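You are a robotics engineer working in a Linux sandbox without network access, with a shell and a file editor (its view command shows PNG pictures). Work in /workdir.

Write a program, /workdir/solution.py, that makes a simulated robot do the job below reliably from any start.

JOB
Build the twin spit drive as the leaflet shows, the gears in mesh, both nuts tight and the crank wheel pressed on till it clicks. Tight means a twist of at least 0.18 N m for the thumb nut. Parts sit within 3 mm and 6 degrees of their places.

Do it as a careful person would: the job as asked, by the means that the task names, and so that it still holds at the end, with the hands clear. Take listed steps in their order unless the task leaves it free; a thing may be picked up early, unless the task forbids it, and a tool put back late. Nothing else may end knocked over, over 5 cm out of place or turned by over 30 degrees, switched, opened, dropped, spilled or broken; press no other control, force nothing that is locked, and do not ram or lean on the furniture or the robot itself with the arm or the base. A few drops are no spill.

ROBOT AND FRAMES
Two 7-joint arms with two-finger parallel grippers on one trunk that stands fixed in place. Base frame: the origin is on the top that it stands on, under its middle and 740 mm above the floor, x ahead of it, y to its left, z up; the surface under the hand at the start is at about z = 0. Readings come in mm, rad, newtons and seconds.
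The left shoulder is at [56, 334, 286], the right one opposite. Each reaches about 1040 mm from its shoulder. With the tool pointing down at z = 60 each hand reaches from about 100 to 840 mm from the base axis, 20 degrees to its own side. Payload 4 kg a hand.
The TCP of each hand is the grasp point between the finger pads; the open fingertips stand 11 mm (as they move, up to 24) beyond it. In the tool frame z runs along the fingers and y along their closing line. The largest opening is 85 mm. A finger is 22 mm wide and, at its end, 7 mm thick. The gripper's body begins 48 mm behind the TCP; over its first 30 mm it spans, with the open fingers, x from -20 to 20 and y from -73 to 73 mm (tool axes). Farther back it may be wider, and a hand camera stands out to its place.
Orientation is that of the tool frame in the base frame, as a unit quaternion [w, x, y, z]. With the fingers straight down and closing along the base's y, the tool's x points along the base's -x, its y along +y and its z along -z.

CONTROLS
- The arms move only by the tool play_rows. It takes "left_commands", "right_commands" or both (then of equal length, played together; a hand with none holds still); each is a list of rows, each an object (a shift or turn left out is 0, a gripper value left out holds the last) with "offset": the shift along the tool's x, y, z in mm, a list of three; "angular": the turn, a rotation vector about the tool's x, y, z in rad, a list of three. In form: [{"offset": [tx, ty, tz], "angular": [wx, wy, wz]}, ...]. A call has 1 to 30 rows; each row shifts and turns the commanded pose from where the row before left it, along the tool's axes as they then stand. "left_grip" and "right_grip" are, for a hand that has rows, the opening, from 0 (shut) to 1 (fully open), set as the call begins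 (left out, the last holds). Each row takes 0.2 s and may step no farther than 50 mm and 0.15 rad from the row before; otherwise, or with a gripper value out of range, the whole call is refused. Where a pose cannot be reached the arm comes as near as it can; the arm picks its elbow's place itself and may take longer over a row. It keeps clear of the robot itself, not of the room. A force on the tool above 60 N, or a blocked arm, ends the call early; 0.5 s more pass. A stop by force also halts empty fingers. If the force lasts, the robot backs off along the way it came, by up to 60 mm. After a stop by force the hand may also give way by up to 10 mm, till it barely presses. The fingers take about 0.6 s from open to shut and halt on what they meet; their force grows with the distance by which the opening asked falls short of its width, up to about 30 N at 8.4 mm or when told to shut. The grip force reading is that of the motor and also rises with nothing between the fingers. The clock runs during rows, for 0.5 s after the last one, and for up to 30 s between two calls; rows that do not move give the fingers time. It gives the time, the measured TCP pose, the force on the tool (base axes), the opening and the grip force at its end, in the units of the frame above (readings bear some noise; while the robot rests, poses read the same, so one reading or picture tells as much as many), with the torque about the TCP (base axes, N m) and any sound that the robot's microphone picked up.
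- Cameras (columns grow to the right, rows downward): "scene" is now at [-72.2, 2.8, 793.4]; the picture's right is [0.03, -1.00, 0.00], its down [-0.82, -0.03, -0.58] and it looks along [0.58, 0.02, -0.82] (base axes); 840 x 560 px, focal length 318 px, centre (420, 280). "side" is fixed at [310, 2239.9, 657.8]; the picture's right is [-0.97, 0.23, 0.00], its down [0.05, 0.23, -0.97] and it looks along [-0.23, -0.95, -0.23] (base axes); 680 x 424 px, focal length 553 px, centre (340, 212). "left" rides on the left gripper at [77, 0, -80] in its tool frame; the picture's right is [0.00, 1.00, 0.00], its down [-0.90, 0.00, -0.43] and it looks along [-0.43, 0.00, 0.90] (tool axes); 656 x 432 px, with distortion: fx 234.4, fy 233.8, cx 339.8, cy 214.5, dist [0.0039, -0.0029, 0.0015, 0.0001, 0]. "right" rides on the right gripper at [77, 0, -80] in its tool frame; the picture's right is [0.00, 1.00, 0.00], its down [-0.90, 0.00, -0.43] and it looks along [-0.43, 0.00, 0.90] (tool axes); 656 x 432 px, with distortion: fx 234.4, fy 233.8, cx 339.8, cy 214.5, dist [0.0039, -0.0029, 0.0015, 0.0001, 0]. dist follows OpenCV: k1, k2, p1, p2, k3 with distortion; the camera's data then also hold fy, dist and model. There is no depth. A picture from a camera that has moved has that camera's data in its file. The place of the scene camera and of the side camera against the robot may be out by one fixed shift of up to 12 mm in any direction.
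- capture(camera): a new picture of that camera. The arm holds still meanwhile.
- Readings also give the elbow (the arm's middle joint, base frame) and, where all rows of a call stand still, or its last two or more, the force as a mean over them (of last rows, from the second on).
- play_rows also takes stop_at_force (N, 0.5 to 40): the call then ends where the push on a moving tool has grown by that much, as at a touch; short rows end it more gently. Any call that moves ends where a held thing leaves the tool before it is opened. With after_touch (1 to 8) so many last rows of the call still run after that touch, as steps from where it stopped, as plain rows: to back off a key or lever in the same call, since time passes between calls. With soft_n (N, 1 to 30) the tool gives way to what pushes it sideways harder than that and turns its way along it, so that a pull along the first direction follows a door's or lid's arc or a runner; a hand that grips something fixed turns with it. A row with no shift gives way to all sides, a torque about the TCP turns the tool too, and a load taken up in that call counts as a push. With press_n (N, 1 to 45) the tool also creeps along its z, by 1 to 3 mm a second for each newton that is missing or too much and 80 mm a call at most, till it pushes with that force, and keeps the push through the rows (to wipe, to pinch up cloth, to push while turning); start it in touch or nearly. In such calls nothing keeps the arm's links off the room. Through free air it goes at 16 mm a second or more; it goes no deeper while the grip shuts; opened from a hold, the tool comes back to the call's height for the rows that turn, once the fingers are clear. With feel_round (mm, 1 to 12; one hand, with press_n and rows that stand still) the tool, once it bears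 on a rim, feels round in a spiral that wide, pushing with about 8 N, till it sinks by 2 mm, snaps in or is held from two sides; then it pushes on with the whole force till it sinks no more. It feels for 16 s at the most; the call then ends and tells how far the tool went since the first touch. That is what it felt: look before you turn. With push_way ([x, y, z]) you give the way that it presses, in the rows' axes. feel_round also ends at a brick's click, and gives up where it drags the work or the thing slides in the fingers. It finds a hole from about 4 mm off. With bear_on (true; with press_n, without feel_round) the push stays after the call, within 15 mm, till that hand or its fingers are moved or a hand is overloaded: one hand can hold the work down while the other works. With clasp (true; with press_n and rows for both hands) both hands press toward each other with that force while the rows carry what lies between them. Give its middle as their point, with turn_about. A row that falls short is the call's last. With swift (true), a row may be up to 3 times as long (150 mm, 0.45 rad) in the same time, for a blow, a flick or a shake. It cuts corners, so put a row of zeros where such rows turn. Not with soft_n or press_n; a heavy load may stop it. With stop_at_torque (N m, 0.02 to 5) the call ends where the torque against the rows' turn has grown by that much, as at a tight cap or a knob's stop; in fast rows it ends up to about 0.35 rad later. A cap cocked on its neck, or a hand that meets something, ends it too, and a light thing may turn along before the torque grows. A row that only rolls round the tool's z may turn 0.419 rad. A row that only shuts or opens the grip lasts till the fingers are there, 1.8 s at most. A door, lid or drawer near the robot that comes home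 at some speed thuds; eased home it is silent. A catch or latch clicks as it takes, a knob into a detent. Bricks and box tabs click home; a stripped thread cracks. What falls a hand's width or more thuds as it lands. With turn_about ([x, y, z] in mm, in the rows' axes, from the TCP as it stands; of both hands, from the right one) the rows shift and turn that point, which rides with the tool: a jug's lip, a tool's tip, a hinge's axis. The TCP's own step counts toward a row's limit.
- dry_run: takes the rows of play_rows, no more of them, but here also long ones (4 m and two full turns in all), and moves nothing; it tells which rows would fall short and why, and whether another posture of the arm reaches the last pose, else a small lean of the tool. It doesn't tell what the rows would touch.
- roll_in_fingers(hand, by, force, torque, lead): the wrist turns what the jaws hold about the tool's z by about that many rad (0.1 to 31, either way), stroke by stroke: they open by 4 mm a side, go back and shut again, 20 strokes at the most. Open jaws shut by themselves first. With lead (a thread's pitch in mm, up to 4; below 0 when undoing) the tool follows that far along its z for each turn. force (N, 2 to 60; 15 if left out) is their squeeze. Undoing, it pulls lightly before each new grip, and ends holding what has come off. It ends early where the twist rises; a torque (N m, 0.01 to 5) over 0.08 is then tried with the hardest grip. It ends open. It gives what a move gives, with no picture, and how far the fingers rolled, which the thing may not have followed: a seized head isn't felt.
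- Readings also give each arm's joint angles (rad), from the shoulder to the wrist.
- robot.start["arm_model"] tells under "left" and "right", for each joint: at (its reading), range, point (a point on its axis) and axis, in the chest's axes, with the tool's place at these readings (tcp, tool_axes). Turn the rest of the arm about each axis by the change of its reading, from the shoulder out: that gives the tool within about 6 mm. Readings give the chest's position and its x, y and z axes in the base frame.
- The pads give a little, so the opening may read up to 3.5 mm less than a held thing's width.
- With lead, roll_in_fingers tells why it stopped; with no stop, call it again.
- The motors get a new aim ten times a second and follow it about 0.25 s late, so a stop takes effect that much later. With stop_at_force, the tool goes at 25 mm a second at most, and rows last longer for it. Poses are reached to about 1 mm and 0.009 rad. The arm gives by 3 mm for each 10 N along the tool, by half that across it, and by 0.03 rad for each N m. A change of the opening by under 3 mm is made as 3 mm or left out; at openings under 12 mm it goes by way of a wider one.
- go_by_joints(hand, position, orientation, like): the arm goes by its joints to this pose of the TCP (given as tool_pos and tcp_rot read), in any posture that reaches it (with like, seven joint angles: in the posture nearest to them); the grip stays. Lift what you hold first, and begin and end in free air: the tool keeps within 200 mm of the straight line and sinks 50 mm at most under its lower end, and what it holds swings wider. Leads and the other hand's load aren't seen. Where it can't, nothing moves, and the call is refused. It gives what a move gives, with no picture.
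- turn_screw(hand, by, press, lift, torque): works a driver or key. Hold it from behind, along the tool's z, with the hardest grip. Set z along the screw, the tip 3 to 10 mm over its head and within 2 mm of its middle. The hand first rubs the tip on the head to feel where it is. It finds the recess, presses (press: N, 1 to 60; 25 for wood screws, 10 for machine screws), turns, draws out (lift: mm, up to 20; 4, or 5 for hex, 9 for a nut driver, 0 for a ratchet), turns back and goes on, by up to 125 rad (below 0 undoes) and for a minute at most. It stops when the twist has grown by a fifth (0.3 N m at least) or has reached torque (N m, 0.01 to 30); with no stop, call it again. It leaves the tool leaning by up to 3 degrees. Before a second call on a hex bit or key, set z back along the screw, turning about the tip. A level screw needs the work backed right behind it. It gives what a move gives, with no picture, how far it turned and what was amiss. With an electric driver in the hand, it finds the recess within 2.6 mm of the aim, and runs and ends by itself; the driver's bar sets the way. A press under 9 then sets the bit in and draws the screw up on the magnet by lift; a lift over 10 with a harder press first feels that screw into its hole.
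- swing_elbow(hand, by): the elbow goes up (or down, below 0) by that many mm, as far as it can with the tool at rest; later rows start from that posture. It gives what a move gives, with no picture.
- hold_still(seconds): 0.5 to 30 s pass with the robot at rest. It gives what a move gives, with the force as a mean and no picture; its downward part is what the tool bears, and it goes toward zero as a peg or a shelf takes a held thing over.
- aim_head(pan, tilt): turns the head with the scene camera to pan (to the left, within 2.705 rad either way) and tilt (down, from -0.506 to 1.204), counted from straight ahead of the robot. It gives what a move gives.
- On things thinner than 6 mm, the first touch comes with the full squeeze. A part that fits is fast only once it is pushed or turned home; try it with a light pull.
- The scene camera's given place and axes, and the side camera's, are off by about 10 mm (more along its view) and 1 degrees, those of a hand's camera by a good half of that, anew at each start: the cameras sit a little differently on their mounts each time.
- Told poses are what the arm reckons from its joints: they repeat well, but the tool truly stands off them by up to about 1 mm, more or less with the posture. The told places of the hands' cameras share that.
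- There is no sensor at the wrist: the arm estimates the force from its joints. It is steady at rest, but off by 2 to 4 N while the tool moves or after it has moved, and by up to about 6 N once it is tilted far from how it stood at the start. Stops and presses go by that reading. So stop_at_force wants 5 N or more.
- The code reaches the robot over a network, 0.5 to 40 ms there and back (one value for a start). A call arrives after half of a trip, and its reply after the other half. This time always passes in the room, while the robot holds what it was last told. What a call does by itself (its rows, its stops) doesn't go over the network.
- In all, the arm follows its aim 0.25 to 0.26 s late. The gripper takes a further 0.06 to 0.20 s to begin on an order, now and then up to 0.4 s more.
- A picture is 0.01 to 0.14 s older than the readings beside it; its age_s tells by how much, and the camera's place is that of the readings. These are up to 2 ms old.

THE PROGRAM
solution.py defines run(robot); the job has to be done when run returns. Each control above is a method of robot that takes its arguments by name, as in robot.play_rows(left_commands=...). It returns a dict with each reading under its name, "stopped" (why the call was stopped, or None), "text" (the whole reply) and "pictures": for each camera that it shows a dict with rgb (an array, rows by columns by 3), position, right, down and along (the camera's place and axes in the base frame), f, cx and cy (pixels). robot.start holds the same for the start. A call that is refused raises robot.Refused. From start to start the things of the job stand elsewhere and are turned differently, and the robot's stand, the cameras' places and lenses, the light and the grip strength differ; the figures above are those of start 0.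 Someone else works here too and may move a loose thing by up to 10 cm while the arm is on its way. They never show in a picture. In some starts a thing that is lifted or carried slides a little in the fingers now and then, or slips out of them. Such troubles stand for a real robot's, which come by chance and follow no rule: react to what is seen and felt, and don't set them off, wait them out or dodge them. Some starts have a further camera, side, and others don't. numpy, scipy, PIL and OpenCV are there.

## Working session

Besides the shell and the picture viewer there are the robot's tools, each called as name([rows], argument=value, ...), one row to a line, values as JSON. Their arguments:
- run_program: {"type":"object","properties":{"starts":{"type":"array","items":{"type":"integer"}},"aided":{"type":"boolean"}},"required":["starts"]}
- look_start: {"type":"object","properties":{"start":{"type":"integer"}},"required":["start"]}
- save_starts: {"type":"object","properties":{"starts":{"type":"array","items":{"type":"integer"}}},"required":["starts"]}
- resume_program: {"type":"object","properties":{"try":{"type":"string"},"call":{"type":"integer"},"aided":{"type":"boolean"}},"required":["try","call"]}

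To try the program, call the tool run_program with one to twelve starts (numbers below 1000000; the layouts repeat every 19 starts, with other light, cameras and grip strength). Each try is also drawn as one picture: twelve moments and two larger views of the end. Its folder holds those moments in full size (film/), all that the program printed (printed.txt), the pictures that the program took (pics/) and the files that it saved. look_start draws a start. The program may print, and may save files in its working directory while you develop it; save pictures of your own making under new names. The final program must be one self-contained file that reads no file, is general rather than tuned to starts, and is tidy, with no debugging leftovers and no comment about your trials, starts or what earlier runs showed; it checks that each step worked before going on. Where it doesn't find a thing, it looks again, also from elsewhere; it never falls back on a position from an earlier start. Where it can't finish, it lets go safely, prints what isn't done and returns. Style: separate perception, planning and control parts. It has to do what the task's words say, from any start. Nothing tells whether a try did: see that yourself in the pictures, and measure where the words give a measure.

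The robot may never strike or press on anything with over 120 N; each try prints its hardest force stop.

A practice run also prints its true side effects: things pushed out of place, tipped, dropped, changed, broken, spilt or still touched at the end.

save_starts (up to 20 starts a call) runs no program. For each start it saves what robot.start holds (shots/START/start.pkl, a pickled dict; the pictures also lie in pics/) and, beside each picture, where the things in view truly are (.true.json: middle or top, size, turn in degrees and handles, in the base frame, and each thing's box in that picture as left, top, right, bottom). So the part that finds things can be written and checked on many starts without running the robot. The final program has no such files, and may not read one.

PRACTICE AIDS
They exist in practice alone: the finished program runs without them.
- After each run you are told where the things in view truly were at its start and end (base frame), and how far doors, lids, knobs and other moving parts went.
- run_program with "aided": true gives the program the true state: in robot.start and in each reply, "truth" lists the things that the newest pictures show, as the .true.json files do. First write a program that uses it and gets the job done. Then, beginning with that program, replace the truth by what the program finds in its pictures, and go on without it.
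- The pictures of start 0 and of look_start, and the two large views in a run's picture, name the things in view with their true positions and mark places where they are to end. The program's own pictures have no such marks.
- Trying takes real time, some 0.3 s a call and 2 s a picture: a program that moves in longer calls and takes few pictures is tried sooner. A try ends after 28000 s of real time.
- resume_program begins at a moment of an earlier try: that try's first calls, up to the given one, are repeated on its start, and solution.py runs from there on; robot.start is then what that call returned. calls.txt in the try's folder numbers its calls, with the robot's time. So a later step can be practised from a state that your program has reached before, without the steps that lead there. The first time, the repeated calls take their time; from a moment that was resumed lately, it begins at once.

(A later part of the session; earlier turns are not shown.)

run_program(starts=[114,115,116,117,118,119,120,121,122,123,124,125])

```text
start 114: the program ran to its end; ended at 915 s after 286 calls; force stops 0; side effects: none; picture: runs/022_start114/film.png
truly, at the start (base frame, mm): spit drive plate middle [468.0, -11.0, 30.0], turned 153.0 degrees; spit gear middle [507.0, -431.0, 31.0], turned 54.0 degrees; idler gear middle [387.0, -394.0, 22.0], turned -124.0 degrees; drive gear middle [442.0, -201.0, 35.0], turned 113.0 degrees; idler gear middle [365.0, -286.0, 22.0], turned 129.0 degrees; spit gear middle [539.0, -212.0, 31.0], turned -178.0 degrees; spacer sleeve middle [460.0, 468.0, 9.0], turned -179.0 degrees; spacer sleeve middle [497.0, 351.0, 23.0], turned -144.0 degrees; bearing bridge middle [399.0, 312.0, 24.0], turned 94.0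 degrees; thumb nut middle [528.0, 278.0, 18.0], turned -159.0 degrees; thumb nut middle [546.0, 362.0, 17.0], turned 159.0 degrees; crank wheel middle [550.0, 443.0, 25.0], turned 4.0 degrees; bridge board middle [457.0, 316.0, 10.0], turned 94.0 degrees; spit drive leaflet middle [181.0, 11.0, 133.0], turned 87.0 degrees; gear board middle [444.0, -306.0, 9.0], turned 83.0 degrees
truly, at the end (base frame, mm): spit drive plate middle [469.0, -11.0, 30.0], turned 153.0 degrees; spit gear middle [541.0, -43.0, 36.0], turned 60.0 degrees; idler gear middle [425.0, -12.0, 27.0], turned -47.0 degrees; drive gear middle [471.0, -8.0, 40.0], turned 116.0 degrees; idler gear middle [495.0, -47.0, 27.0], turned -139.0 degrees; spit gear middle [400.0, 28.0, 36.0], turned -166.0 degrees; spacer sleeve middle [581.0, -63.0, 28.0], turned -117.0 degrees; spacer sleeve middle [360.0, 48.0, 28.0], turned 6.0 degrees; bearing bridge middle [470.0, -8.0, 44.0], turned -27.0 degrees; thumb nut middle [581.0, -63.0, 55.0], turned 174.0 degrees; thumb nut middle [360.0, 48.0, 55.0], turned 47.0 degrees; crank wheel middle [471.0, -8.0, 70.0], turned -73.0 degrees; green t-shirt middle [310.0, -633.0, 32.0], its own corners (two of the hem, then the upper outer ends) [[305.0, -554.0, 1.0], [314.0, -626.0, 1.0], [211.0, -682.0, 1.0], [386.0, -578.0, 1.0]], the middle of its top edge [287.0, -717.0, 5.0], 20% lying open
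The drive gear is on.
The spit gear is on.
The spit gear is on.
The idler gear is on.
The idler gear is on.
The spacer sleeve is on.
The spacer sleeve is on.
The bearing bridge is on.
The thumb nut is on.
The thumb nut is on.
The crank wheel is on.
The spit drive is built.

start 115: the program ran to its end; ended at 928 s after 296 calls; force stops 0; side effects: none; picture: runs/022_start115/film.png
truly, at the start (base frame, mm): spit drive plate middle [497.0, 196.0, 30.0], turned -162.0 degrees; spit gear middle [306.0, -207.0, 31.0], turned -14.0 degrees; idler gear middle [245.0, -24.0, 22.0], turned 167.0 degrees; drive gear middle [369.0, -102.0, 35.0], turned 44.0 degrees; idler gear middle [312.0, 25.0, 22.0], turned 79.0 degrees; spit gear middle [435.0, -37.0, 31.0], turned 44.0 degrees; spacer sleeve middle [749.0, 396.0, 23.0], turned 148.0 degrees; spacer sleeve middle [782.0, 273.0, 9.0], turned 135.0 degrees; bearing bridge middle [716.0, 446.0, 24.0], turned 44.0 degrees; thumb nut middle [772.0, 339.0, 17.0], turned 44.0 degrees; thumb nut middle [815.0, 362.0, 17.0], turned -100.0 degrees; crank wheel middle [866.0, 445.0, 27.0], turned -13.0 degrees; spit drive leaflet middle [364.0, 427.0, 133.0], turned 39.0 degrees; gear board middle [334.0, -66.0, 9.0], turned 44.0 degrees
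truly, at the end (base frame, mm): spit drive plate middle [497.0, 196.0, 30.0], turned -162.0 degrees; spit gear middle [571.0, 225.0, 36.0], turned 67.0 degrees; idler gear middle [540.0, 190.0, 27.0], turned -33.0 degrees; drive gear middle [496.0, 200.0, 40.0], turned 78.0 degrees; idler gear middle [467.0, 165.0, 27.0], turned 96.0 degrees; spit gear middle [422.0, 176.0, 36.0], turned 66.0 degrees; spacer sleeve middle [378.0, 161.0, 28.0], turned -25.0 degrees; spacer sleeve middle [614.0, 239.0, 28.0], turned 82.0 degrees; bearing bridge middle [495.0, 199.0, 44.0], turned 18.0 degrees; thumb nut middle [378.0, 161.0, 55.0], turned -72.0 degrees; thumb nut middle [614.0, 239.0, 55.0], turned -164.0 degrees; crank wheel middle [496.0, 200.0, 70.0], turned -103.0 degrees; spit drive leaflet middle [364.0, 427.0, 133.0], turned 39.0 degrees
The drive gear is on.
The spit gear is on.
The spit gear is on.
The idler gear is on.
The idler gear is on.
The spacer sleeve is on.
Trying again: the spacer sleeve is no longer where it was.
The spacer sleeve is on.
The bearing bridge is on.
The thumb nut is on.
The thumb nut is on.
The crank wheel is on.
The spit drive is built.

start 116: the program ran to its end; ended at 829 s after 270 calls; force stops 0; side effects: none; picture: runs/022_start116/film.png
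truly, at the start (base frame, mm): spit drive plate middle [484.0, 138.0, 30.0], turned 85.0 degrees; spit gear middle [522.0, -307.0, 28.0], turned 49.0 degrees; idler gear middle [517.0, -109.0, 22.0], turned 85.0 degrees; drive gear middle [578.0, -168.0, 35.0], turned 86.0 degrees; idler gear middle [441.0, -278.0, 22.0], turned -119.0 degrees; spit gear middle [425.0, -100.0, 28.0], turned 21.0 degrees; spacer sleeve middle [615.0, 460.0, 13.0], turned 15.0 degrees; spacer sleeve middle [571.0, 578.0, 23.0], turned -31.0 degrees; bearing bridge middle [453.0, 462.0, 24.0], turned 92.0 degrees; thumb nut middle [546.0, 395.0, 17.0], turned -91.0 degrees; thumb nut middle [613.0, 521.0, 9.0], turned -104.0 degrees; crank wheel middle [544.0, 510.0, 27.0], turned 92.0 degrees; spit drive leaflet middle [266.0, 250.0, 133.0], turned 85.0 degrees; gear board middle [528.0, -165.0, 9.0], turned 86.0 degrees; bridge board middle [511.0, 464.0, 10.0], turned 92.0 degrees
truly, at the end (base frame, mm): spit drive plate middle [484.0, 137.0, 30.0], turned 85.0 degrees; spit gear middle [481.0, 59.0, 36.0], turned 75.0 degrees; idler gear middle [467.0, 178.0, 27.0], turned 75.0 degrees; drive gear middle [488.0, 137.0, 40.0], turned 85.0 degrees; idler gear middle [461.0, 100.0, 27.0], turned -124.0 degrees; spit gear middle [495.0, 216.0, 36.0], turned -60.0 degrees; spacer sleeve middle [498.0, 260.0, 28.0], turned -22.0 degrees; bearing bridge middle [488.0, 138.0, 44.0], turned 85.0 degrees; thumb nut middle [499.0, 261.0, 55.0], turned -114.0 degrees; thumb nut middle [477.0, 14.0, 55.0], turned 137.0 degrees; crank wheel middle [488.0, 137.0, 70.0], turned 7.0 degrees; green t-shirt middle [359.0, -483.0, 32.0], its own corners (two of the hem, then the upper outer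 ends) [[355.0, -404.0, 1.0], [363.0, -476.0, 1.0], [261.0, -532.0, 1.0], [436.0, -428.0, 1.0]], the middle of its top edge [337.0, -567.0, 5.0], 20% lying open; bridge board middle [510.0, 464.0, 10.0], turned 92.0 degrees; spit drive leaflet middle [266.0, 250.0, 133.0], turned 85.0 degrees
The drive gear is on.
The spit gear is on.
The spit gear is on.
The idler gear is on.
The idler gear is on.
The spacer sleeve is on.
The spacer sleeve is on.
The bearing bridge is on.
The thumb nut is on.
The thumb nut is on.
The crank wheel is on.
The spit drive is built.

start 117: the program ran to its end; ended at 867 s after 282 calls; force stops 0; side effects: none; picture: runs/022_start117/film.png
truly, at the start (base frame, mm): spit drive plate middle [438.0, -177.0, 30.0], turned -123.0 degrees; spit gear middle [-55.0, -189.0, 28.0], turned -63.0 degrees; idler gear middle [15.0, -87.0, 22.0], turned -130.0 degrees; drive gear middle [88.0, -210.0, 35.0], turned 0.0 degrees; idler gear middle [155.0, -55.0, 19.0], turned 143.0 degrees; spit gear middle [193.0, -253.0, 31.0], turned 38.0 degrees; spacer sleeve middle [751.0, -151.0, 23.0], turned -25.0 degrees; spacer sleeve middle [608.0, -237.0, 23.0], turned 4.0 degrees; bearing bridge middle [715.0, -100.0, 24.0], turned 0.0 degrees; thumb nut middle [705.0, -263.0, 9.0], turned 122.0 degrees; thumb nut middle [771.0, -245.0, 17.0], turned 145.0 degrees; crank wheel middle [838.0, -185.0, 27.0], turned 88.0 degrees; spit drive leaflet middle [425.0, 163.0, 133.0], turned -14.0 degrees; gear board middle [88.0, -160.0, 9.0], turned 0.0 degrees
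truly, at the end (base frame, mm): spit drive plate middle [438.0, -178.0, 30.0], turned -123.0 degrees; spit gear middle [478.0, -110.0, 36.0], turned 31.0 degrees; idler gear middle [476.0, -156.0, 27.0], turned -126.0 degrees; drive gear middle [435.0, -175.0, 40.0], turned 42.0 degrees; idler gear middle [433.0, -221.0, 27.0], turned 36.0 degrees; spit gear middle [392.0, -241.0, 36.0], turned 52.0 degrees; spacer sleeve middle [503.0, -72.0, 28.0], turned -42.0 degrees; spacer sleeve middle [367.0, -279.0, 28.0], turned -88.0 degrees; bearing bridge middle [435.0, -176.0, 44.0], turned 56.0 degrees; thumb nut middle [503.0, -72.0, 55.0], turned 124.0 degrees; thumb nut middle [367.0, -279.0, 55.0], turned 25.0 degrees; crank wheel middle [435.0, -175.0, 70.0], turned 39.0 degrees
The drive gear is on.
The spit gear is on.
The spit gear is on.
The idler gear is on.
The idler gear is on.
The spacer sleeve is on.
The spacer sleeve is on.
The bearing bridge is on.
The thumb nut is on.
The thumb nut is on.
The crank wheel is on.
The spit drive is built.

start 118: the program ran to its end; ended at 840 s after 281 calls; force stops 0; side effects: none; picture: runs/022_start118/film.png
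truly, at the start (base frame, mm): spit drive plate middle [505.0, 45.0, 30.0], turned 165.0 degrees; spit gear middle [501.0, -378.0, 31.0], turned -9.0 degrees; idler gear middle [464.0, -265.0, 22.0], turned -53.0 degrees; drive gear middle [572.0, -271.0, 35.0], turned 83.0 degrees; idler gear middle [442.0, -158.0, 22.0], turned 17.0 degrees; spit gear middle [535.0, -152.0, 31.0], turned -10.0 degrees; spacer sleeve middle [506.0, 379.0, 23.0], turned -37.0 degrees; spacer sleeve middle [547.0, 493.0, 23.0], turned -40.0 degrees; bearing bridge middle [442.0, 416.0, 24.0], turned 75.0 degrees; thumb nut middle [563.0, 324.0, 17.0], turned 37.0 degrees; thumb nut middle [524.0, 255.0, 17.0], turned 61.0 degrees; crank wheel middle [606.0, 384.0, 24.0], turned -157.0 degrees; bridge board middle [498.0, 401.0, 10.0], turned 75.0 degrees; gear board middle [523.0, -265.0, 9.0], turned 83.0 degrees; spit drive leaflet middle [185.0, 38.0, 133.0], turned 85.0 degrees
truly, at the end (base frame, mm): spit drive plate middle [505.0, 45.0, 30.0], turned 165.0 degrees; spit gear middle [582.0, 28.0, 36.0], turned 29.0 degrees; idler gear middle [538.0, 15.0, 27.0], turned 85.0 degrees; drive gear middle [506.0, 49.0, 40.0], turned 83.0 degrees; idler gear middle [462.0, 36.0, 27.0], turned 38.0 degrees; spit gear middle [430.0, 69.0, 36.0], turned 3.0 degrees; spacer sleeve middle [387.0, 81.0, 28.0], turned 84.0 degrees; spacer sleeve middle [626.0, 16.0, 28.0], turned -115.0 degrees; bearing bridge middle [507.0, 48.0, 44.0], turned -16.0 degrees; thumb nut middle [626.0, 16.0, 55.0], turned 29.0 degrees; thumb nut middle [387.0, 82.0, 55.0], turned 5.0 degrees; crank wheel middle [506.0, 49.0, 70.0], turned 160.0 degrees; green t-shirt middle [359.0, -583.0, 32.0],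 its own corners (two of the hem, then the upper outer ends) [[355.0, -504.0, 1.0], [363.0, -576.0, 1.0], [261.0, -632.0, 1.0], [436.0, -528.0, 1.0]], the middle of its top edge [337.0, -667.0, 5.0], 20% lying open; bridge board middle [498.0, 401.0, 10.0], turned 75.0 degrees
The drive gear is on.
The spit gear is on.
The spit gear is on.
The idler gear is on.
The idler gear is on.
The spacer sleeve is on.
The spacer sleeve is on.
The bearing bridge is on.
The thumb nut is on.
The thumb nut is on.
The crank wheel is on.
The spit drive is built.

start 119: the program ran to its end; ended at 982 s after 321 calls; force stops 0; side effects: none; picture: runs/022_start119/film.png
truly, at the start (base frame, mm): spit drive plate middle [407.0, 157.0, 30.0], turned 175.0 degrees; spit gear middle [859.0, 234.0, 27.0], turned 86.0 degrees; idler gear middle [835.0, 91.0, 22.0], turned -76.0 degrees; drive gear middle [764.0, 237.0, 35.0], turned -72.0 degrees; idler gear middle [626.0, 72.0, 22.0], turned 28.0 degrees; spit gear middle [647.0, 248.0, 31.0], turned 109.0 degrees; spacer sleeve middle [245.0, 166.0, 9.0], turned 91.0 degrees; spacer sleeve middle [42.0, 245.0, 23.0], turned -37.0 degrees; bearing bridge middle [85.0, 102.0, 24.0], turned 180.0 degrees; thumb nut middle [186.0, 239.0, 17.0], turned 67.0 degrees; thumb nut middle [22.0, 177.0, 17.0], turned 90.0 degrees; crank wheel middle [-39.0, 180.0, 27.0], turned -152.0 degrees; spit drive leaflet middle [391.0, -172.0, 133.0], turned -173.0 degrees; bridge board middle [85.0, 160.0, 10.0], turned 180.0 degrees
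truly, at the end (base frame, mm): spit drive plate middle [407.0, 156.0, 30.0], turned 175.0 degrees; spit gear middle [486.0, 154.0, 36.0], turned 0.0 degrees; idler gear middle [445.0, 133.0, 27.0], turned 125.0 degrees; drive gear middle [408.0, 161.0, 40.0], turned -35.0 degrees; idler gear middle [367.0, 139.0, 27.0], turned -2.0 degrees; spit gear middle [329.0, 167.0, 36.0], turned 156.0 degrees; spacer sleeve middle [284.0, 170.0, 28.0], turned -113.0 degrees; bearing bridge middle [407.0, 160.0, 44.0], turned 175.0 degrees; thumb nut middle [531.0, 150.0, 55.0], turned 19.0 degrees; thumb nut middle [284.0, 171.0, 55.0], turned 57.0 degrees; crank wheel middle [408.0, 161.0, 70.0], turned 117.0 degrees
The drive gear is on.
The spit gear is on.
The spit gear is on.
The idler gear is on.
The idler gear is on.
The spacer sleeve is on.
The spacer sleeve is on.
The bearing bridge is on.
The thumb nut is on.
The thumb nut is on.
The crank wheel is on.
The spit drive is built.

start 120: the program ran to its end; ended at 907 s after 294 calls; force stops 0; side effects: none; picture: runs/022_start120/film.png
truly, at the start (base frame, mm): spit drive plate middle [476.0, 143.0, 30.0], turned -92.0 degrees; spit gear middle [587.0, -278.0, 31.0], turned -163.0 degrees; idler gear middle [437.0, -187.0, 22.0], turned 122.0 degrees; drive gear middle [436.0, -283.0, 35.0], turned 7.0 degrees; idler gear middle [408.0, -52.0, 19.0], turned -128.0 degrees; spit gear middle [604.0, -60.0, 31.0], turned 120.0 degrees; spacer sleeve middle [610.0, 436.0, 23.0], turned -2.0 degrees; spacer sleeve middle [533.0, 396.0, 23.0], turned -76.0 degrees; bearing bridge middle [477.0, 476.0, 24.0], turned 94.0 degrees; thumb nut middle [571.0, 337.0, 11.0], turned -3.0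 degrees; thumb nut middle [552.0, 472.0, 17.0], turned -83.0 degrees; crank wheel middle [600.0, 550.0, 27.0], turned 161.0 degrees; gear board middle [508.0, -165.0, 9.0], turned 88.0 degrees; bridge board middle [535.0, 480.0, 10.0], turned 94.0 degrees; spit drive leaflet middle [264.0, 232.0, 133.0], turned 93.0 degrees
truly, at the end (base frame, mm): spit drive plate middle [476.0, 143.0, 30.0], turned -92.0 degrees; spit gear middle [475.0, 222.0, 36.0], turned -125.0 degrees; idler gear middle [494.0, 103.0, 27.0], turned 149.0 degrees; drive gear middle [472.0, 143.0, 40.0], turned 0.0 degrees; idler gear middle [498.0, 181.0, 27.0], turned 127.0 degrees; spit gear middle [469.0, 65.0, 36.0], turned 144.0 degrees; spacer sleeve middle [468.0, 20.0, 28.0], turned -48.0 degrees; spacer sleeve middle [476.0, 267.0, 28.0], turned 21.0 degrees; bearing bridge middle [473.0, 142.0, 44.0], turned 88.0 degrees; thumb nut middle [477.0, 267.0, 55.0], turned -1.0 degrees; thumb nut middle [467.0, 20.0, 55.0], turned 149.0 degrees; crank wheel middle [472.0, 143.0, 70.0], turned 66.0 degrees; green t-shirt middle [360.0, -483.0, 32.0], its own corners (two of the hem, then the upper outer ends) [[355.0, -404.0, 1.0], [364.0, -476.0, 1.0], [261.0, -532.0, 1.0], [436.0, -428.0, 1.0]], the middle of its top edge [337.0, -567.0, 5.0], 20% lying open; bridge board middle [535.0, 480.0, 10.0], turned 94.0 degrees; spit drive leaflet middle [264.0, 232.0, 133.0], turned 93.0 degrees
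The drive gear is on.
The spit gear is on.
The spit gear is on.
The idler gear is on.
The idler gear is on.
The spacer sleeve is on.
The spacer sleeve is on.
The bearing bridge is on.
The thumb nut is on.
The thumb nut is on.
Trying again: the crank wheel has slipped out of the fingers.
The crank wheel is on.
The spit drive is built.

start 121: the program ran to its end; ended at 893 s after 365 calls; force stops 0; side effects: none; picture: runs/022_start121/film.png
truly, at the start (base frame, mm): spit drive plate middle [519.0, -156.0, 30.0], turned 71.0 degrees; spit gear middle [572.0, -576.0, 31.0], turned -166.0 degrees; idler gear middle [493.0, -567.0, 22.0], turned -176.0 degrees; drive gear middle [605.0, -468.0, 35.0], turned 107.0 degrees; idler gear middle [476.0, -463.0, 22.0], turned 84.0 degrees; spit gear middle [578.0, -379.0, 31.0], turned 107.0 degrees; spacer sleeve middle [554.0, 43.0, 23.0], turned -25.0 degrees; spacer sleeve middle [617.0, 61.0, 9.0], turned -95.0 degrees; bearing bridge middle [441.0, 168.0, 24.0], turned 93.0 degrees; thumb nut middle [581.0, 284.0, 17.0], turned 172.0 degrees; thumb nut middle [514.0, 117.0, 17.0], turned 38.0 degrees; crank wheel middle [571.0, 215.0, 27.0], turned 111.0 degrees; bridge board middle [499.0, 171.0, 10.0], turned 93.0 degrees; spit drive leaflet middle [228.0, -44.0, 133.0], turned 105.0 degrees; gear board middle [557.0, -483.0, 9.0], turned 107.0 degrees
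truly, at the end (base frame, mm): spit drive plate middle [519.0, -156.0, 30.0], turned 71.0 degrees; spit gear middle [497.0, -232.0, 36.0], turned -165.0 degrees; idler gear middle [487.0, -187.0, 27.0], turned -173.0 degrees; drive gear middle [524.0, -158.0, 40.0], turned 116.0 degrees; idler gear middle [514.0, -112.0, 27.0], turned 98.0 degrees; spit gear middle [550.0, -84.0, 36.0], turned 171.0 degrees; spacer sleeve middle [565.0, -41.0, 28.0], turned -120.0 degrees; spacer sleeve middle [482.0, -274.0, 28.0], turned 117.0 degrees; bearing bridge middle [523.0, -158.0, 44.0], turned 71.0 degrees; thumb nut middle [482.0, -275.0, 55.0], turned 37.0 degrees; thumb nut middle [564.0, -41.0, 55.0], turned -21.0 degrees; crank wheel middle [524.0, -158.0, 70.0], turned 41.0 degrees; green t-shirt middle [360.0, -783.0, 32.0], its own corners (two of the hem, then the upper outer ends) [[355.0, -704.0, 1.0], [364.0, -776.0, 1.0], [261.0, -832.0, 1.0], [436.0, -728.0, 1.0]], the middle of its top edge [337.0, -867.0, 5.0], 20% lying open; gear board middle [557.0, -483.0, 9.0], turned 107.0 degrees
The drive gear is on.
The spit gear is on.
The spit gear is on.
The idler gear is on.
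The idler gear is on.
The spacer sleeve is on.
The spacer sleeve is on.
The bearing bridge is on.
The thumb nut is on.
Trying again: the thumb nut is not tight yet.
The thumb nut is on.
The crank wheel is on.
The spit drive is built.

start 122: the program ran to its end; ended at 857 s after 288 calls; force stops 0; side effects: none; picture: runs/022_start122/film.png
truly, at the start (base frame, mm): spit drive plate middle [492.0, -13.0, 30.0], turned 164.0 degrees; spit gear middle [564.0, -441.0, 28.0], turned -168.0 degrees; idler gear middle [358.0, -352.0, 20.0], turned 178.0 degrees; drive gear middle [385.0, -224.0, 35.0], turned -31.0 degrees; idler gear middle [415.0, -430.0, 22.0], turned -78.0 degrees; spit gear middle [479.0, -280.0, 31.0], turned 178.0 degrees; spacer sleeve middle [521.0, 408.0, 23.0], turned 98.0 degrees; spacer sleeve middle [450.0, 387.0, 23.0], turned -15.0 degrees; bearing bridge middle [392.0, 276.0, 24.0], turned 99.0 degrees; thumb nut middle [512.0, 260.0, 17.0], turned 99.0 degrees; thumb nut middle [460.0, 186.0, 18.0], turned 126.0 degrees; crank wheel middle [477.0, 335.0, 27.0], turned 99.0 degrees; bridge board middle [449.0, 285.0, 10.0], turned 99.0 degrees; spit drive leaflet middle [174.0, 7.0, 133.0], turned 88.0 degrees; gear board middle [460.0, -312.0, 9.0], turned 90.0 degrees
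truly, at the end (base frame, mm): spit drive plate middle [492.0, -12.0, 30.0], turned 164.0 degrees; spit gear middle [569.0, -29.0, 36.0], turned -124.0 degrees; idler gear middle [524.0, -42.0, 27.0], turned 79.0 degrees; drive gear middle [492.0, -9.0, 40.0], turned -47.0 degrees; idler gear middle [449.0, -21.0, 27.0], turned -46.0 degrees; spit gear middle [417.0, 13.0, 36.0], turned -126.0 degrees; spacer sleeve middle [612.0, -42.0, 28.0], turned 29.0 degrees; bearing bridge middle [493.0, -9.0, 44.0], turned 164.0 degrees; thumb nut middle [373.0, 25.0, 55.0], turned 76.0 degrees; thumb nut middle [612.0, -42.0, 55.0], turned 59.0 degrees; crank wheel middle [492.0, -9.0, 70.0], turned 64.0 degrees; green t-shirt middle [310.0, -633.0, 32.0], its own corners (two of the hem, then the upper outer ends) [[305.0, -554.0, 1.0], [314.0, -626.0, 1.0], [211.0, -682.0, 1.0], [386.0, -578.0, 1.0]], the middle of its top edge [287.0, -717.0, 5.0], 20% lying open
The drive gear is on.
The spit gear is on.
The spit gear is on.
The idler gear is on.
The idler gear is on.
The spacer sleeve is on.
The spacer sleeve is on.
The bearing bridge is on.
The thumb nut is on.
The thumb nut is on.
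The crank wheel is on.
The spit drive is built.

start 123: the program ran to its end; ended at 871 s after 292 calls; force stops 0; side effects: none; picture: runs/022_start123/film.png
truly, at the start (base frame, mm): spit drive plate middle [441.0, 84.0, 30.0], turned 175.0 degrees; spit gear middle [559.0, -438.0, 31.0], turned -176.0 degrees; idler gear middle [553.0, -185.0, 22.0], turned 169.0 degrees; drive gear middle [527.0, -312.0, 35.0], turned 89.0 degrees; idler gear middle [398.0, -349.0, 22.0], turned 153.0 degrees; spit gear middle [448.0, -427.0, 31.0], turned 94.0 degrees; spacer sleeve middle [443.0, 384.0, 23.0], turned 178.0 degrees; spacer sleeve middle [456.0, 350.0, 23.0], turned 33.0 degrees; bearing bridge middle [393.0, 311.0, 24.0], turned 91.0 degrees; thumb nut middle [479.0, 457.0, 11.0], turned -87.0 degrees; thumb nut middle [534.0, 276.0, 17.0], turned 116.0 degrees; crank wheel middle [514.0, 355.0, 27.0], turned -179.0 degrees; spit drive leaflet middle [170.0, 56.0, 133.0], turned 91.0 degrees; bridge board middle [451.0, 312.0, 10.0], turned 91.0 degrees; gear board middle [477.0, -312.0, 9.0], turned 89.0 degrees
truly, at the end (base frame, mm): spit drive plate middle [441.0, 84.0, 30.0], turned 175.0 degrees; spit gear middle [519.0, 81.0, 36.0], turned -158.0 degrees; idler gear middle [400.0, 68.0, 27.0], turned -144.0 degrees; drive gear middle [442.0, 88.0, 40.0], turned 100.0 degrees; idler gear middle [478.0, 61.0, 27.0], turned 159.0 degrees; spit gear middle [363.0, 95.0, 36.0], turned -161.0 degrees; spacer sleeve middle [317.0, 100.0, 28.0], turned -172.0 degrees; spacer sleeve middle [564.0, 76.0, 28.0], turned 26.0 degrees; bearing bridge middle [441.0, 88.0, 44.0], turned -6.0 degrees; thumb nut middle [565.0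, 76.0, 55.0], turned 136.0 degrees; thumb nut middle [318.0, 99.0, 55.0], turned 73.0 degrees; crank wheel middle [442.0, 88.0, 70.0], turned 114.0 degrees; green t-shirt middle [310.0, -633.0, 32.0], its own corners (two of the hem, then the upper outer ends) [[305.0, -554.0, 1.0], [314.0, -626.0, 1.0], [211.0, -682.0, 1.0], [386.0, -578.0, 1.0]], the middle of its top edge [287.0, -717.0, 5.0], 20% lying open
The drive gear is on.
The spit gear is on.
The spit gear is on.
The idler gear is on.
The idler gear is on.
The spacer sleeve is on.
The spacer sleeve is on.
The bearing bridge is on.
The thumb nut is on.
The thumb nut is on.
The crank wheel is on.
The spit drive is built.

start 124: the program ran to its end; ended at 911 s after 288 calls; force stops 0; side effects: none; picture: runs/022_start124/film.png
truly, at the start (base frame, mm): spit drive plate middle [517.0, 118.0, 30.0], turned -54.0 degrees; spit gear middle [245.0, -161.0, 31.0], turned 65.0 degrees; idler gear middle [209.0, -63.0, 22.0], turned -161.0 degrees; drive gear middle [385.0, -103.0, 35.0], turned -2.0 degrees; idler gear middle [274.0, 15.0, 22.0], turned 89.0 degrees; spit gear middle [407.0, -7.0, 31.0], turned 53.0 degrees; spacer sleeve middle [739.0, 234.0, 9.0], turned 19.0 degrees; spacer sleeve middle [729.0, 369.0, 23.0], turned 51.0 degrees; bearing bridge middle [718.0, 425.0, 24.0], turned 27.0 degrees; thumb nut middle [768.0, 325.0, 17.0], turned 113.0 degrees; thumb nut middle [772.0, 270.0, 9.0], turned -23.0 degrees; crank wheel middle [857.0, 416.0, 27.0], turned 128.0 degrees; spit drive leaflet middle [406.0, 481.0, 133.0], turned 62.0 degrees; gear board middle [311.0, -51.0, 9.0], turned 53.0 degrees; bridge board middle [744.0, 374.0, 10.0], turned 27.0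 degrees
truly, at the end (base frame, mm): spit drive plate middle [517.0, 118.0, 30.0], turned -54.0 degrees; spit gear middle [467.0, 179.0, 36.0], turned 79.0 degrees; idler gear middle [510.0, 162.0, 27.0], turned -130.0 degrees; drive gear middle [514.0, 116.0, 40.0], turned 21.0 degrees; idler gear middle [556.0, 98.0, 27.0], turned 70.0 degrees; spit gear middle [560.0, 52.0, 36.0], turned 76.0 degrees; bearing bridge middle [515.0, 116.0, 44.0], turned 126.0 degrees; thumb nut middle [586.0, 16.0, 55.0], turned 51.0 degrees; thumb nut middle [440.0, 216.0, 55.0], turned -104.0 degrees; crank wheel middle [514.0, 116.0, 70.0], turned 144.0 degrees; spit drive leaflet middle [406.0, 481.0, 133.0], turned 62.0 degrees
The drive gear is on.
The spit gear is on.
The spit gear is on.
The idler gear is on.
The idler gear is on.
The spacer sleeve is on.
The spacer sleeve is on.
The bearing bridge is on.
The thumb nut is on.
The thumb nut is on.
The crank wheel is on.
The spit drive is built.

start 125: the program ran to its end; ended at 910 s after 290 calls; force stops 0; side effects: none; picture: runs/022_start125/film.png
truly, at the start (base frame, mm): spit drive plate middle [458.0, 43.0, 30.0], turned 140.0 degrees; spit gear middle [146.0, -197.0, 31.0], turned -34.0 degrees; idler gear middle [210.0, -136.0, 22.0], turned 9.0 degrees; drive gear middle [277.0, -188.0, 35.0], turned 40.0 degrees; idler gear middle [141.0, -97.0, 19.0], turned 118.0 degrees; spit gear middle [273.0, -13.0, 31.0], turned 45.0 degrees; spacer sleeve middle [710.0, 242.0, 23.0], turned -157.0 degrees; spacer sleeve middle [689.0, 180.0, 9.0], turned 108.0 degrees; bearing bridge middle [631.0, 369.0, 24.0], turned 42.0 degrees; thumb nut middle [660.0, 276.0, 17.0], turned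 -133.0 degrees; thumb nut middle [788.0, 347.0, 17.0], turned 139.0 degrees; crank wheel middle [726.0, 331.0, 27.0], turned 42.0 degrees; spit drive leaflet middle [356.0, 350.0, 133.0], turned 46.0 degrees; bridge board middle [669.0, 326.0, 10.0], turned 42.0 degrees; gear board middle [245.0, -149.0, 9.0], turned 40.0 degrees
truly, at the end (base frame, mm): spit drive plate middle [458.0, 43.0, 30.0], turned 140.0 degrees; spit gear middle [521.0, -4.0, 36.0], turned -14.0 degrees; idler gear middle [415.0, 53.0, 27.0], turned 70.0 degrees; drive gear middle [461.0, 46.0, 40.0], turned 42.0 degrees; idler gear middle [476.0, 3.0, 27.0], turned -125.0 degrees; spit gear middle [400.0, 97.0, 36.0], turned 53.0 degrees; spacer sleeve middle [365.0, 126.0, 28.0], turned -52.0 degrees; bearing bridge middle [461.0, 47.0, 44.0], turned -40.0 degrees; thumb nut middle [365.0, 125.0, 55.0], turned -152.0 degrees; thumb nut middle [556.0, -33.0, 55.0], turned 74.0 degrees; crank wheel middle [461.0, 46.0, 70.0], turned -45.0 degrees; spit drive leaflet middle [356.0, 350.0, 133.0], turned 46.0 degrees
The drive gear is on.
The spit gear is on.
The spit gear is on.
The idler gear is on.
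The idler gear is on.
The spacer sleeve is on.
The spacer sleeve is on.
The bearing bridge is on.
The thumb nut is on.
The thumb nut is on.
The crank wheel is on.
The spit drive is built.
```

```bash
cd /workdir; cp solution.py dev/final_022.py; ls runs/022_start121 runs/022_start121/film; head -c 1500 runs/022_start121/calls.txt; echo; grep -n "roll_in" runs/022_start121/calls.txt | cut -c1-400
```

```text
runs/022_start121:
calls.txt
film
film.png
pics
printed.txt
solution.py

runs/022_start121/film:
00_0s.png
01_27s.png
02_72s.png
03_104s.png
04_129s.png
05_165s.png
06_208s.png
07_258s.png
08_323s.png
09_517s.png
10_733s.png
11_893s.png
1 5.2 s go_by_joints
2 7.5 s go_by_joints
3 7.5 s capture
4 16.4 s go_by_joints
5 16.4 s capture
6 22.2 s go_by_joints
7 27.3 s go_by_joints
8 27.4 s capture
9 32.0 s go_by_joints
10 32.0 s capture
11 38.7 s go_by_joints
12 38.7 s capture
13 42.0 s go_by_joints
14 42.0 s capture
15 49.1 s go_by_joints
16 49.1 s capture
17 63.1 s go_by_joints
18 63.1 s capture
19 72.1 s go_by_joints
20 75.2 s go_by_joints
21 79.1 s go_by_joints
22 79.1 s capture
23 83.5 s go_by_joints
24 88.4 s go_by_joints
25 88.4 s capture
26 95.8 s play_rows
27 98.5 s go_by_joints
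28 98.6 s capture
29 100.6 s play_rows
30 100.6 s capture
31 103.6 s play_rows
32 105.0 s play_rows
33 106.9 s play_rows
34 106.9 s capture
35 109.7 s go_by_joints
36 109.7 s capture
37 112.6 s play_rows
38 112.6 s capture
39 115.7 s play_rows
40 117.3 s play_rows
41 119.0 s play_rows
42 119.0 s capture
43 122.1 s play_rows
44 124.1 s go_by_joints
45 124.1 s capture
46 126.6 s play_rows
47 126.6 s capture
48 129.2 s play_rows
49 130.3 s play_rows
50 132.2 s play_rows
51 132.2 s capture
52 134.3 s go_by_joints
53 135.9 s go_by_joints
54 135.9 s capture
55 138.9 s play_rows
56 138.9 s capture
57 141.9 s play_rows
58 143.3 s play_rows
59 145.0 s play_rows
60 145.0 s capture
61 147.2 s play_rows
62 150.4 s go_by_joints
63 150.4 s capture
64 152.9 s play_rows
65 152.9 s capture
66 155.5 s play_rows
67 156.8 s play_rows
68 158.7 s play_rows
69 158.7 s capture
70 162.0 s go_by_joints
71 162.0 s capture
72 165.0 s play_rows
73 165.0 s cap
188:188 406.5 s roll_in_fingers
189:189 478.0 s roll_in_fingers
190:190 516.8 s roll_in_fingers
222:222 624.3 s roll_in_fingers
223:223 695.6 s roll_in_fingers
328:328 834.8 s roll_in_fingers
```

View /workdir/runs/022_start121/film.png

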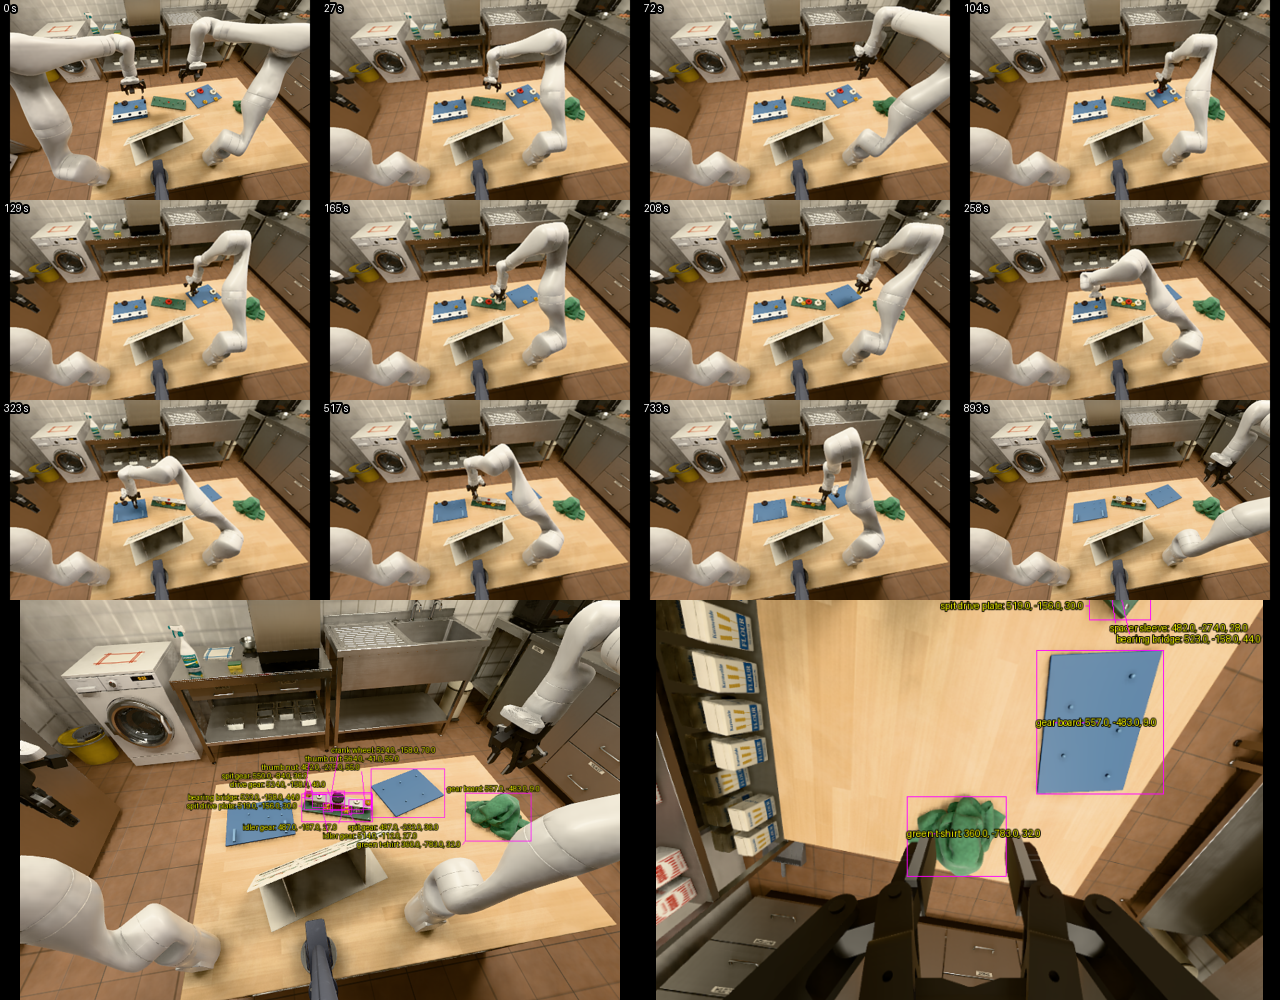

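```bash
cd /workdir; sed -n '185,365p' runs/022_start121/calls.txt | awk '{printf "%s:%s:%s  ", $1,$2,substr($4,1,4)} END{print ""}'; ls runs/022_start121/pics | tail -30 | tr '\n' ' '; cat dev/drive.py
```

```text
185:339.8:go_b  186:339.8:capt  187:343.2:play  188:406.5:roll  189:478.0:roll  190:516.8:roll  191:517.5:play  192:518.6:play  193:519.5:play  194:520.4:play  195:521.3:play  196:522.4:play  197:523.3:play  198:524.2:play  199:525.2:play  200:526.5:play  201:529.8:play  202:535.7:go_b  203:535.7:capt  204:538.9:play  205:539.0:capt  206:540.6:play  207:541.7:play  208:543.6:play  209:543.6:capt  210:547.6:go_b  211:550.2:go_b  212:550.2:capt  213:552.2:play  214:552.2:capt  215:554.1:play  216:555.4:play  217:556.8:play  218:556.8:capt  219:559.8:go_b  220:559.9:capt  221:563.4:play  222:624.3:roll  223:695.6:roll  224:696.4:play  225:698.7:play  226:699.6:play  227:700.5:play  228:701.4:play  229:702.5:play  230:703.4:play  231:704.3:play  232:705.2:play  233:706.2:play  234:707.1:play  235:708.0:play  236:708.9:play  237:709.8:play  238:710.7:play  239:711.6:play  240:712.5:play  241:713.5:play  242:714.4:play  243:715.3:play  244:716.2:play  245:717.1:play  246:718.0:play  247:718.9:play  248:719.9:play  249:720.8:play  250:721.7:play  251:722.6:play  252:723.5:play  253:724.4:play  254:725.3:play  255:726.2:play  256:727.3:play  257:728.0:play  258:730.4:play  259:731.3:play  260:732.2:play  261:733.1:play  262:734.2:play  263:735.1:play  264:736.0:play  265:737.0:play  266:737.9:play  267:738.8:play  268:739.7:play  269:740.6:play  270:741.5:play  271:742.4:play  272:743.3:play  273:744.2:play  274:745.2:play  275:746.1:play  276:747.0:play  277:747.9:play  278:748.8:play  279:749.7:play  280:750.6:play  281:751.5:play  282:752.5:play  283:753.4:play  284:754.3:play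  285:755.2:play  286:756.1:play  287:757.0:play  288:757.9:play  289:758.8:play  290:759.5:play  291:762.0:play  292:762.9:play  293:763.8:play  294:764.7:play  295:766.3:play  296:767.2:play  297:768.1:play  298:769.0:play  299:770.0:play  300:770.9:play  301:771.8:play  302:772.7:play  303:773.6:play  304:774.5:play  305:775.4:play  306:776.3:play  307:777.2:play  308:778.2:play  309:779.1:play  310:780.0:play  311:780.9:play  312:781.8:play  313:782.7:play  314:783.6:play  315:784.5:play  316:785.5:play  317:786.4:play  318:787.3:play  319:788.2:play  320:789.1:play  321:790.0:play  322:791.1:play  323:792.6:play  324:792.7:capt  325:795.0:go_b  326:795.0:capt  327:798.8:play  328:834.8:roll  329:835.5:play  330:836.6:play  331:837.5:play  332:838.4:play  333:839.3:play  334:840.6:play  335:841.5:play  336:842.4:play  337:843.4:play  338:844.3:play  339:845.2:play  340:846.1:play  341:847.6:play  342:858.8:go_b  343:859.7:play  344:862.9:go_b  345:862.9:capt  346:865.3:play  347:865.3:capt  348:868.0:play  349:869.6:play  350:871.5:play  351:871.5:capt  352:873.8:go_b  353:876.3:go_b  354:876.3:capt  355:878.0:play  356:878.0:capt  357:880.2:play  358:882.0:play  359:883.7:play  360:885.2:play  361:886.5:play  362:886.5:capt  363:888.0:play  364:891.8:go_b  365:893.5:go_b  
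239_right.json 239_right.png 241_right.json 241_right.png 245_right.json 245_right.png 249_right.json 249_right.png 251_right.json 251_right.png 255_right.json 255_right.png 257_right.json 257_right.png 365_right.json 365_right.png 367_right.json 367_right.png 387_left.json 387_left.png 389_left.json 389_left.png 393_left.json 393_left.png 396_left.json 396_left.png 398_left.json 398_left.png 405_left.json 405_left.png 

# ---------------------------------------------------------------- development driver
import pickle,time,traceback
np.set_printoptions(precision=2,suppress=True,linewidth=150)
_T=open('trace.txt','w')
def tr(*a): print(_R.n,*a,file=_T,flush=True)
class Recorder:
    def __init__(s,robot):
        s._r=robot;s.start=robot.start;s.Refused=robot.Refused;s.f=open('log.pkl','wb');s.n=0;s.t0=time.time();s.clock=0
        s.note('start',robot.start)
    def note(s,*a): pickle.dump(a,s.f);s.f.flush()
    def __getattr__(s,name):
        def f(**k):
            try: r=getattr(s._r,name)(**k)
            except s.Refused as e:
                s.note('refused',name,k,str(e));tr('REFUSED',name,str(e)[:200]);print('REFUSED',s.n,name,str(e)[:100]);raise
            s.n+=1;s.note('call',s.n,name,k,r);s.clock=r.get('clock',s.clock)
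            odd=[l for l in r.get('text','').split('\n') if not l.startswith(('left_','right_','clock','chest','head p','truth','left j','right j','stopped'))and l.strip() and name!='capture']
            if name!='capture':
                h=k.get('hand') or ('left' if 'left_commands' in k else 'right')
                o={a:(b if not isinstance(b,(list,float)) else round(b,2) if isinstance(b,float) else len(b)) for a,b in k.items() if a not in('hand','position','orientation','like','push_way')}
                tr('  .',name[:4],h[0],str(o).replace("'",'').replace('left_','').replace('right_','').replace('commands','n') if o else '',r[h+'_tool_pos'],'F',r[h+'_force'],'w',r[h+'_grip_width'],'t',r['clock'],(r['stopped'] or '')[:90],odd or '')
            if any('lean' in l for l in odd): print('!!',s.n,odd)
            return r
        return f
_KINDS={k.name:k for k in(PLATE,GEAR_BOARD,BRIDGE_BOARD,DRIVE_GEAR,SPIT_GEAR,IDLER,SLEEVE,BRIDGE,NUT,CRANK)}
def _pp(p): return f'{p.p} t{np.degrees(p.tilt):.1f} y{np.degrees(p.yaw):.1f}'
def _th(t): return (t.kind.name,t.pose.p,t.pose.R,t.fitted)
def _state(job):
    T=job.table
    return dict(n=_R.n,things=[_th(t) for t in T.things],leaflet=(T.leaflet.p,T.leaflet.R),done=len(SEATS)-len(job.to_do),
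      lenses={c:(l.error,l.calibrated,[l.wood[None]]*5) for c,l in job.rig.lenses.items()},last={k.name:v for k,v in T.last_known.items()},rests=job.arms.planner.rests)
def _wrap(owner,name,after):
    get=(lambda:globals()[name]) if owner is None else (lambda:getattr(owner,name))
    f=get()
    def g(*a,**k):
        t=time.process_time();r=f(*a,**k);after(r,time.process_time()-t,*a,**k);return r
    if owner is None: globals()[name]=g
    else: setattr(owner,name,g)
def _ap(a): return 'None' if a is None else f'{a.hand} {a.tool.p} tilt{np.degrees(np.pi-a.tool.tilt):.0f} open{a.opening:.0f} c{a.cost:.1f}'
def _snap(tag,*a): _R.note('see',_R.n,tag,_state(_J),*a)
_wrap(None,'find_in_hand',lambda r,t,v,k,h,w:(tr('inhand',k.name,h.p,'->',r[0].p,f'pitch {np.degrees(np.arcsin(h.R[0,2])):.1f}->{np.degrees(np.arcsin(r[0].R[0,2])):.1f} roll {np.degrees(np.arcsin(r[0].R[1,2])):.1f} a{r[1]:.2f}'),_snap('inhand',k.name,(h.p,h.R),(r[0].p,r[0].R))))
_wrap(None,'calibrate',lambda r,t,v,p:tr('calibrate',_pp(r[0]),round(r[1],2),v[0].lens.error))
_wrap(Table,'follow',lambda r,t,s,v,p:(tr('follow',p.kind.name,_pp(p.pose),f'L{r:.2f}'),_snap('follow',_th(p))))
_wrap(Table,'follow_plate',lambda r,t,s,v,h=():tr('plate',r.p-s.plate.pose.p,round(np.degrees(wrap(r.yaw-s.plate.pose.yaw)),2),'POOR'*(r is s.plate.pose)))
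_wrap(Table,'on_post',lambda r,t,s,v,k,home,hi:(tr('on_post',k.name,r[0].pose.p-home.p,f't{np.degrees(r[0].pose.tilt):.1f} L{r[1]:.2f}'),_snap('on_post',_th(r[0]),(home.p,home.R))))
_wrap(Table,'find',lambda r,t,s,v,k,area,**m:(tr('find',k.name,len(v),[_pp(p.pose) for p in s.loose(k)],f'{t:.0f}s'),_snap('find',k.name,len(v),area)))
_wrap(Planner,'pick',lambda r,t,s,th,seats,*a:tr('plan pick',th.kind.name,_ap(r),'' if r is None else f'pitch{np.degrees(np.arccos(min(1,abs((r.tool.inverse()@th.pose).R[2,2])))):.0f}',f'{t:.0f}s'))
_wrap(Planner,'restage',lambda r,t,s,th,seats:tr('plan restage',th.kind.name,_pp(th.pose),_ap(r[0]),r[0] and f'w{r[0].grip.width} pitch{np.degrees(r[0].grip.pitch):.0f} to {_pp(r[1][0])}',f'{t:.0f}s'))
_wrap(Planner,'shove',lambda r,t,s,th:tr('plan shove',_ap(r[0]),r[1],f'{t:.0f}s'))
_wrap(Planner,'place',lambda r,t,*a:tr('plan place',_ap(r)))
_wrap(Planner,'touch',lambda r,t,*a:tr('plan touch',_ap(r)))
_wrap(Arms,'lower',lambda r,t,*a,**k:tr(f'gap {r:.1f}'))
_fill=Job.fill
def _f(job,seat):
    st=_state(job);_R.note('checkpoint',st);tr('=== step',st['done'],seat.kind.name,'t',_R.clock,'real',round(time.time()-_R.t0))
    if st['done']==_STOP: raise Failure('stop')
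    return _fill(job,seat)
Job.fill=_f
_print=print
def print(*a,**k):
    if 'file' in k: return _print(*a,**k)
    tr('PRINT',*a)
    if not str(a[0]).endswith(' is on.'): _print(_R.n,*a)
_init=Job.__init__;_prep=Job.prepare
def _i(job,robot):
    global _J
    _J=job;_init(job,robot)
Job.__init__=_i
def _restore(job):
    T=job.table;st=_ST;th=[Thing(_KINDS[n],Pose(p,R),f) for n,p,R,f in st['things']]
    T.plate,T.boards,T.parts=th[0],th[1:3],th[3:];T.leaflet=Pose(*st['leaflet']);T.last_known={_KINDS[k]:v for k,v in st['last'].items()}
    job.to_do=SEATS[st['done']:];job.arms.planner.rests=st['rests']
    for c,(e,cal,w) in st['lenses'].items(): l=job.rig.lenses[c];l.error,l.calibrated,l.woods=e,cal,list(w)
_run=run
def run(robot):
    global _R,_ST
    _R=Recorder(robot)
    if _FROM:
        f=open(_FROM[0]+'/log.pkl','rb');first=pickle.load(f)[1]
        while True:
            r=pickle.load(f)
            if r[0]=='checkpoint' and r[1]['done']==_FROM[1]: break
        _ST=r[1];_R.n=_ST['n'];Job.prepare=_restore
        now=dict(robot.start);now.pop('pictures',None)
        f=open(_FROM[0]+'/log.pkl','rb');R={}
        while True:
            r=pickle.load(f)
            if r[0]=='start': R.update(r[1]);first=dict(r[1])
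            if r[0]=='call': R.update(r[4])
            if r[0]=='checkpoint' and r[1]['done']==_FROM[1]: break
        _R.start={**R,**now,'pictures':first['pictures']};_R.note('start',_R.start)
        _v=Rig.__init__
        def _ri(rig,robot):
            _v(rig,robot)
            for h in HANDS: rig.first_views[h].opening=85.
        Rig.__init__=_ri
    _run(_R)
    print('real',round(time.time()-_R.t0),'cpu',round(time.process_time()),'sim',_R.clock)
```

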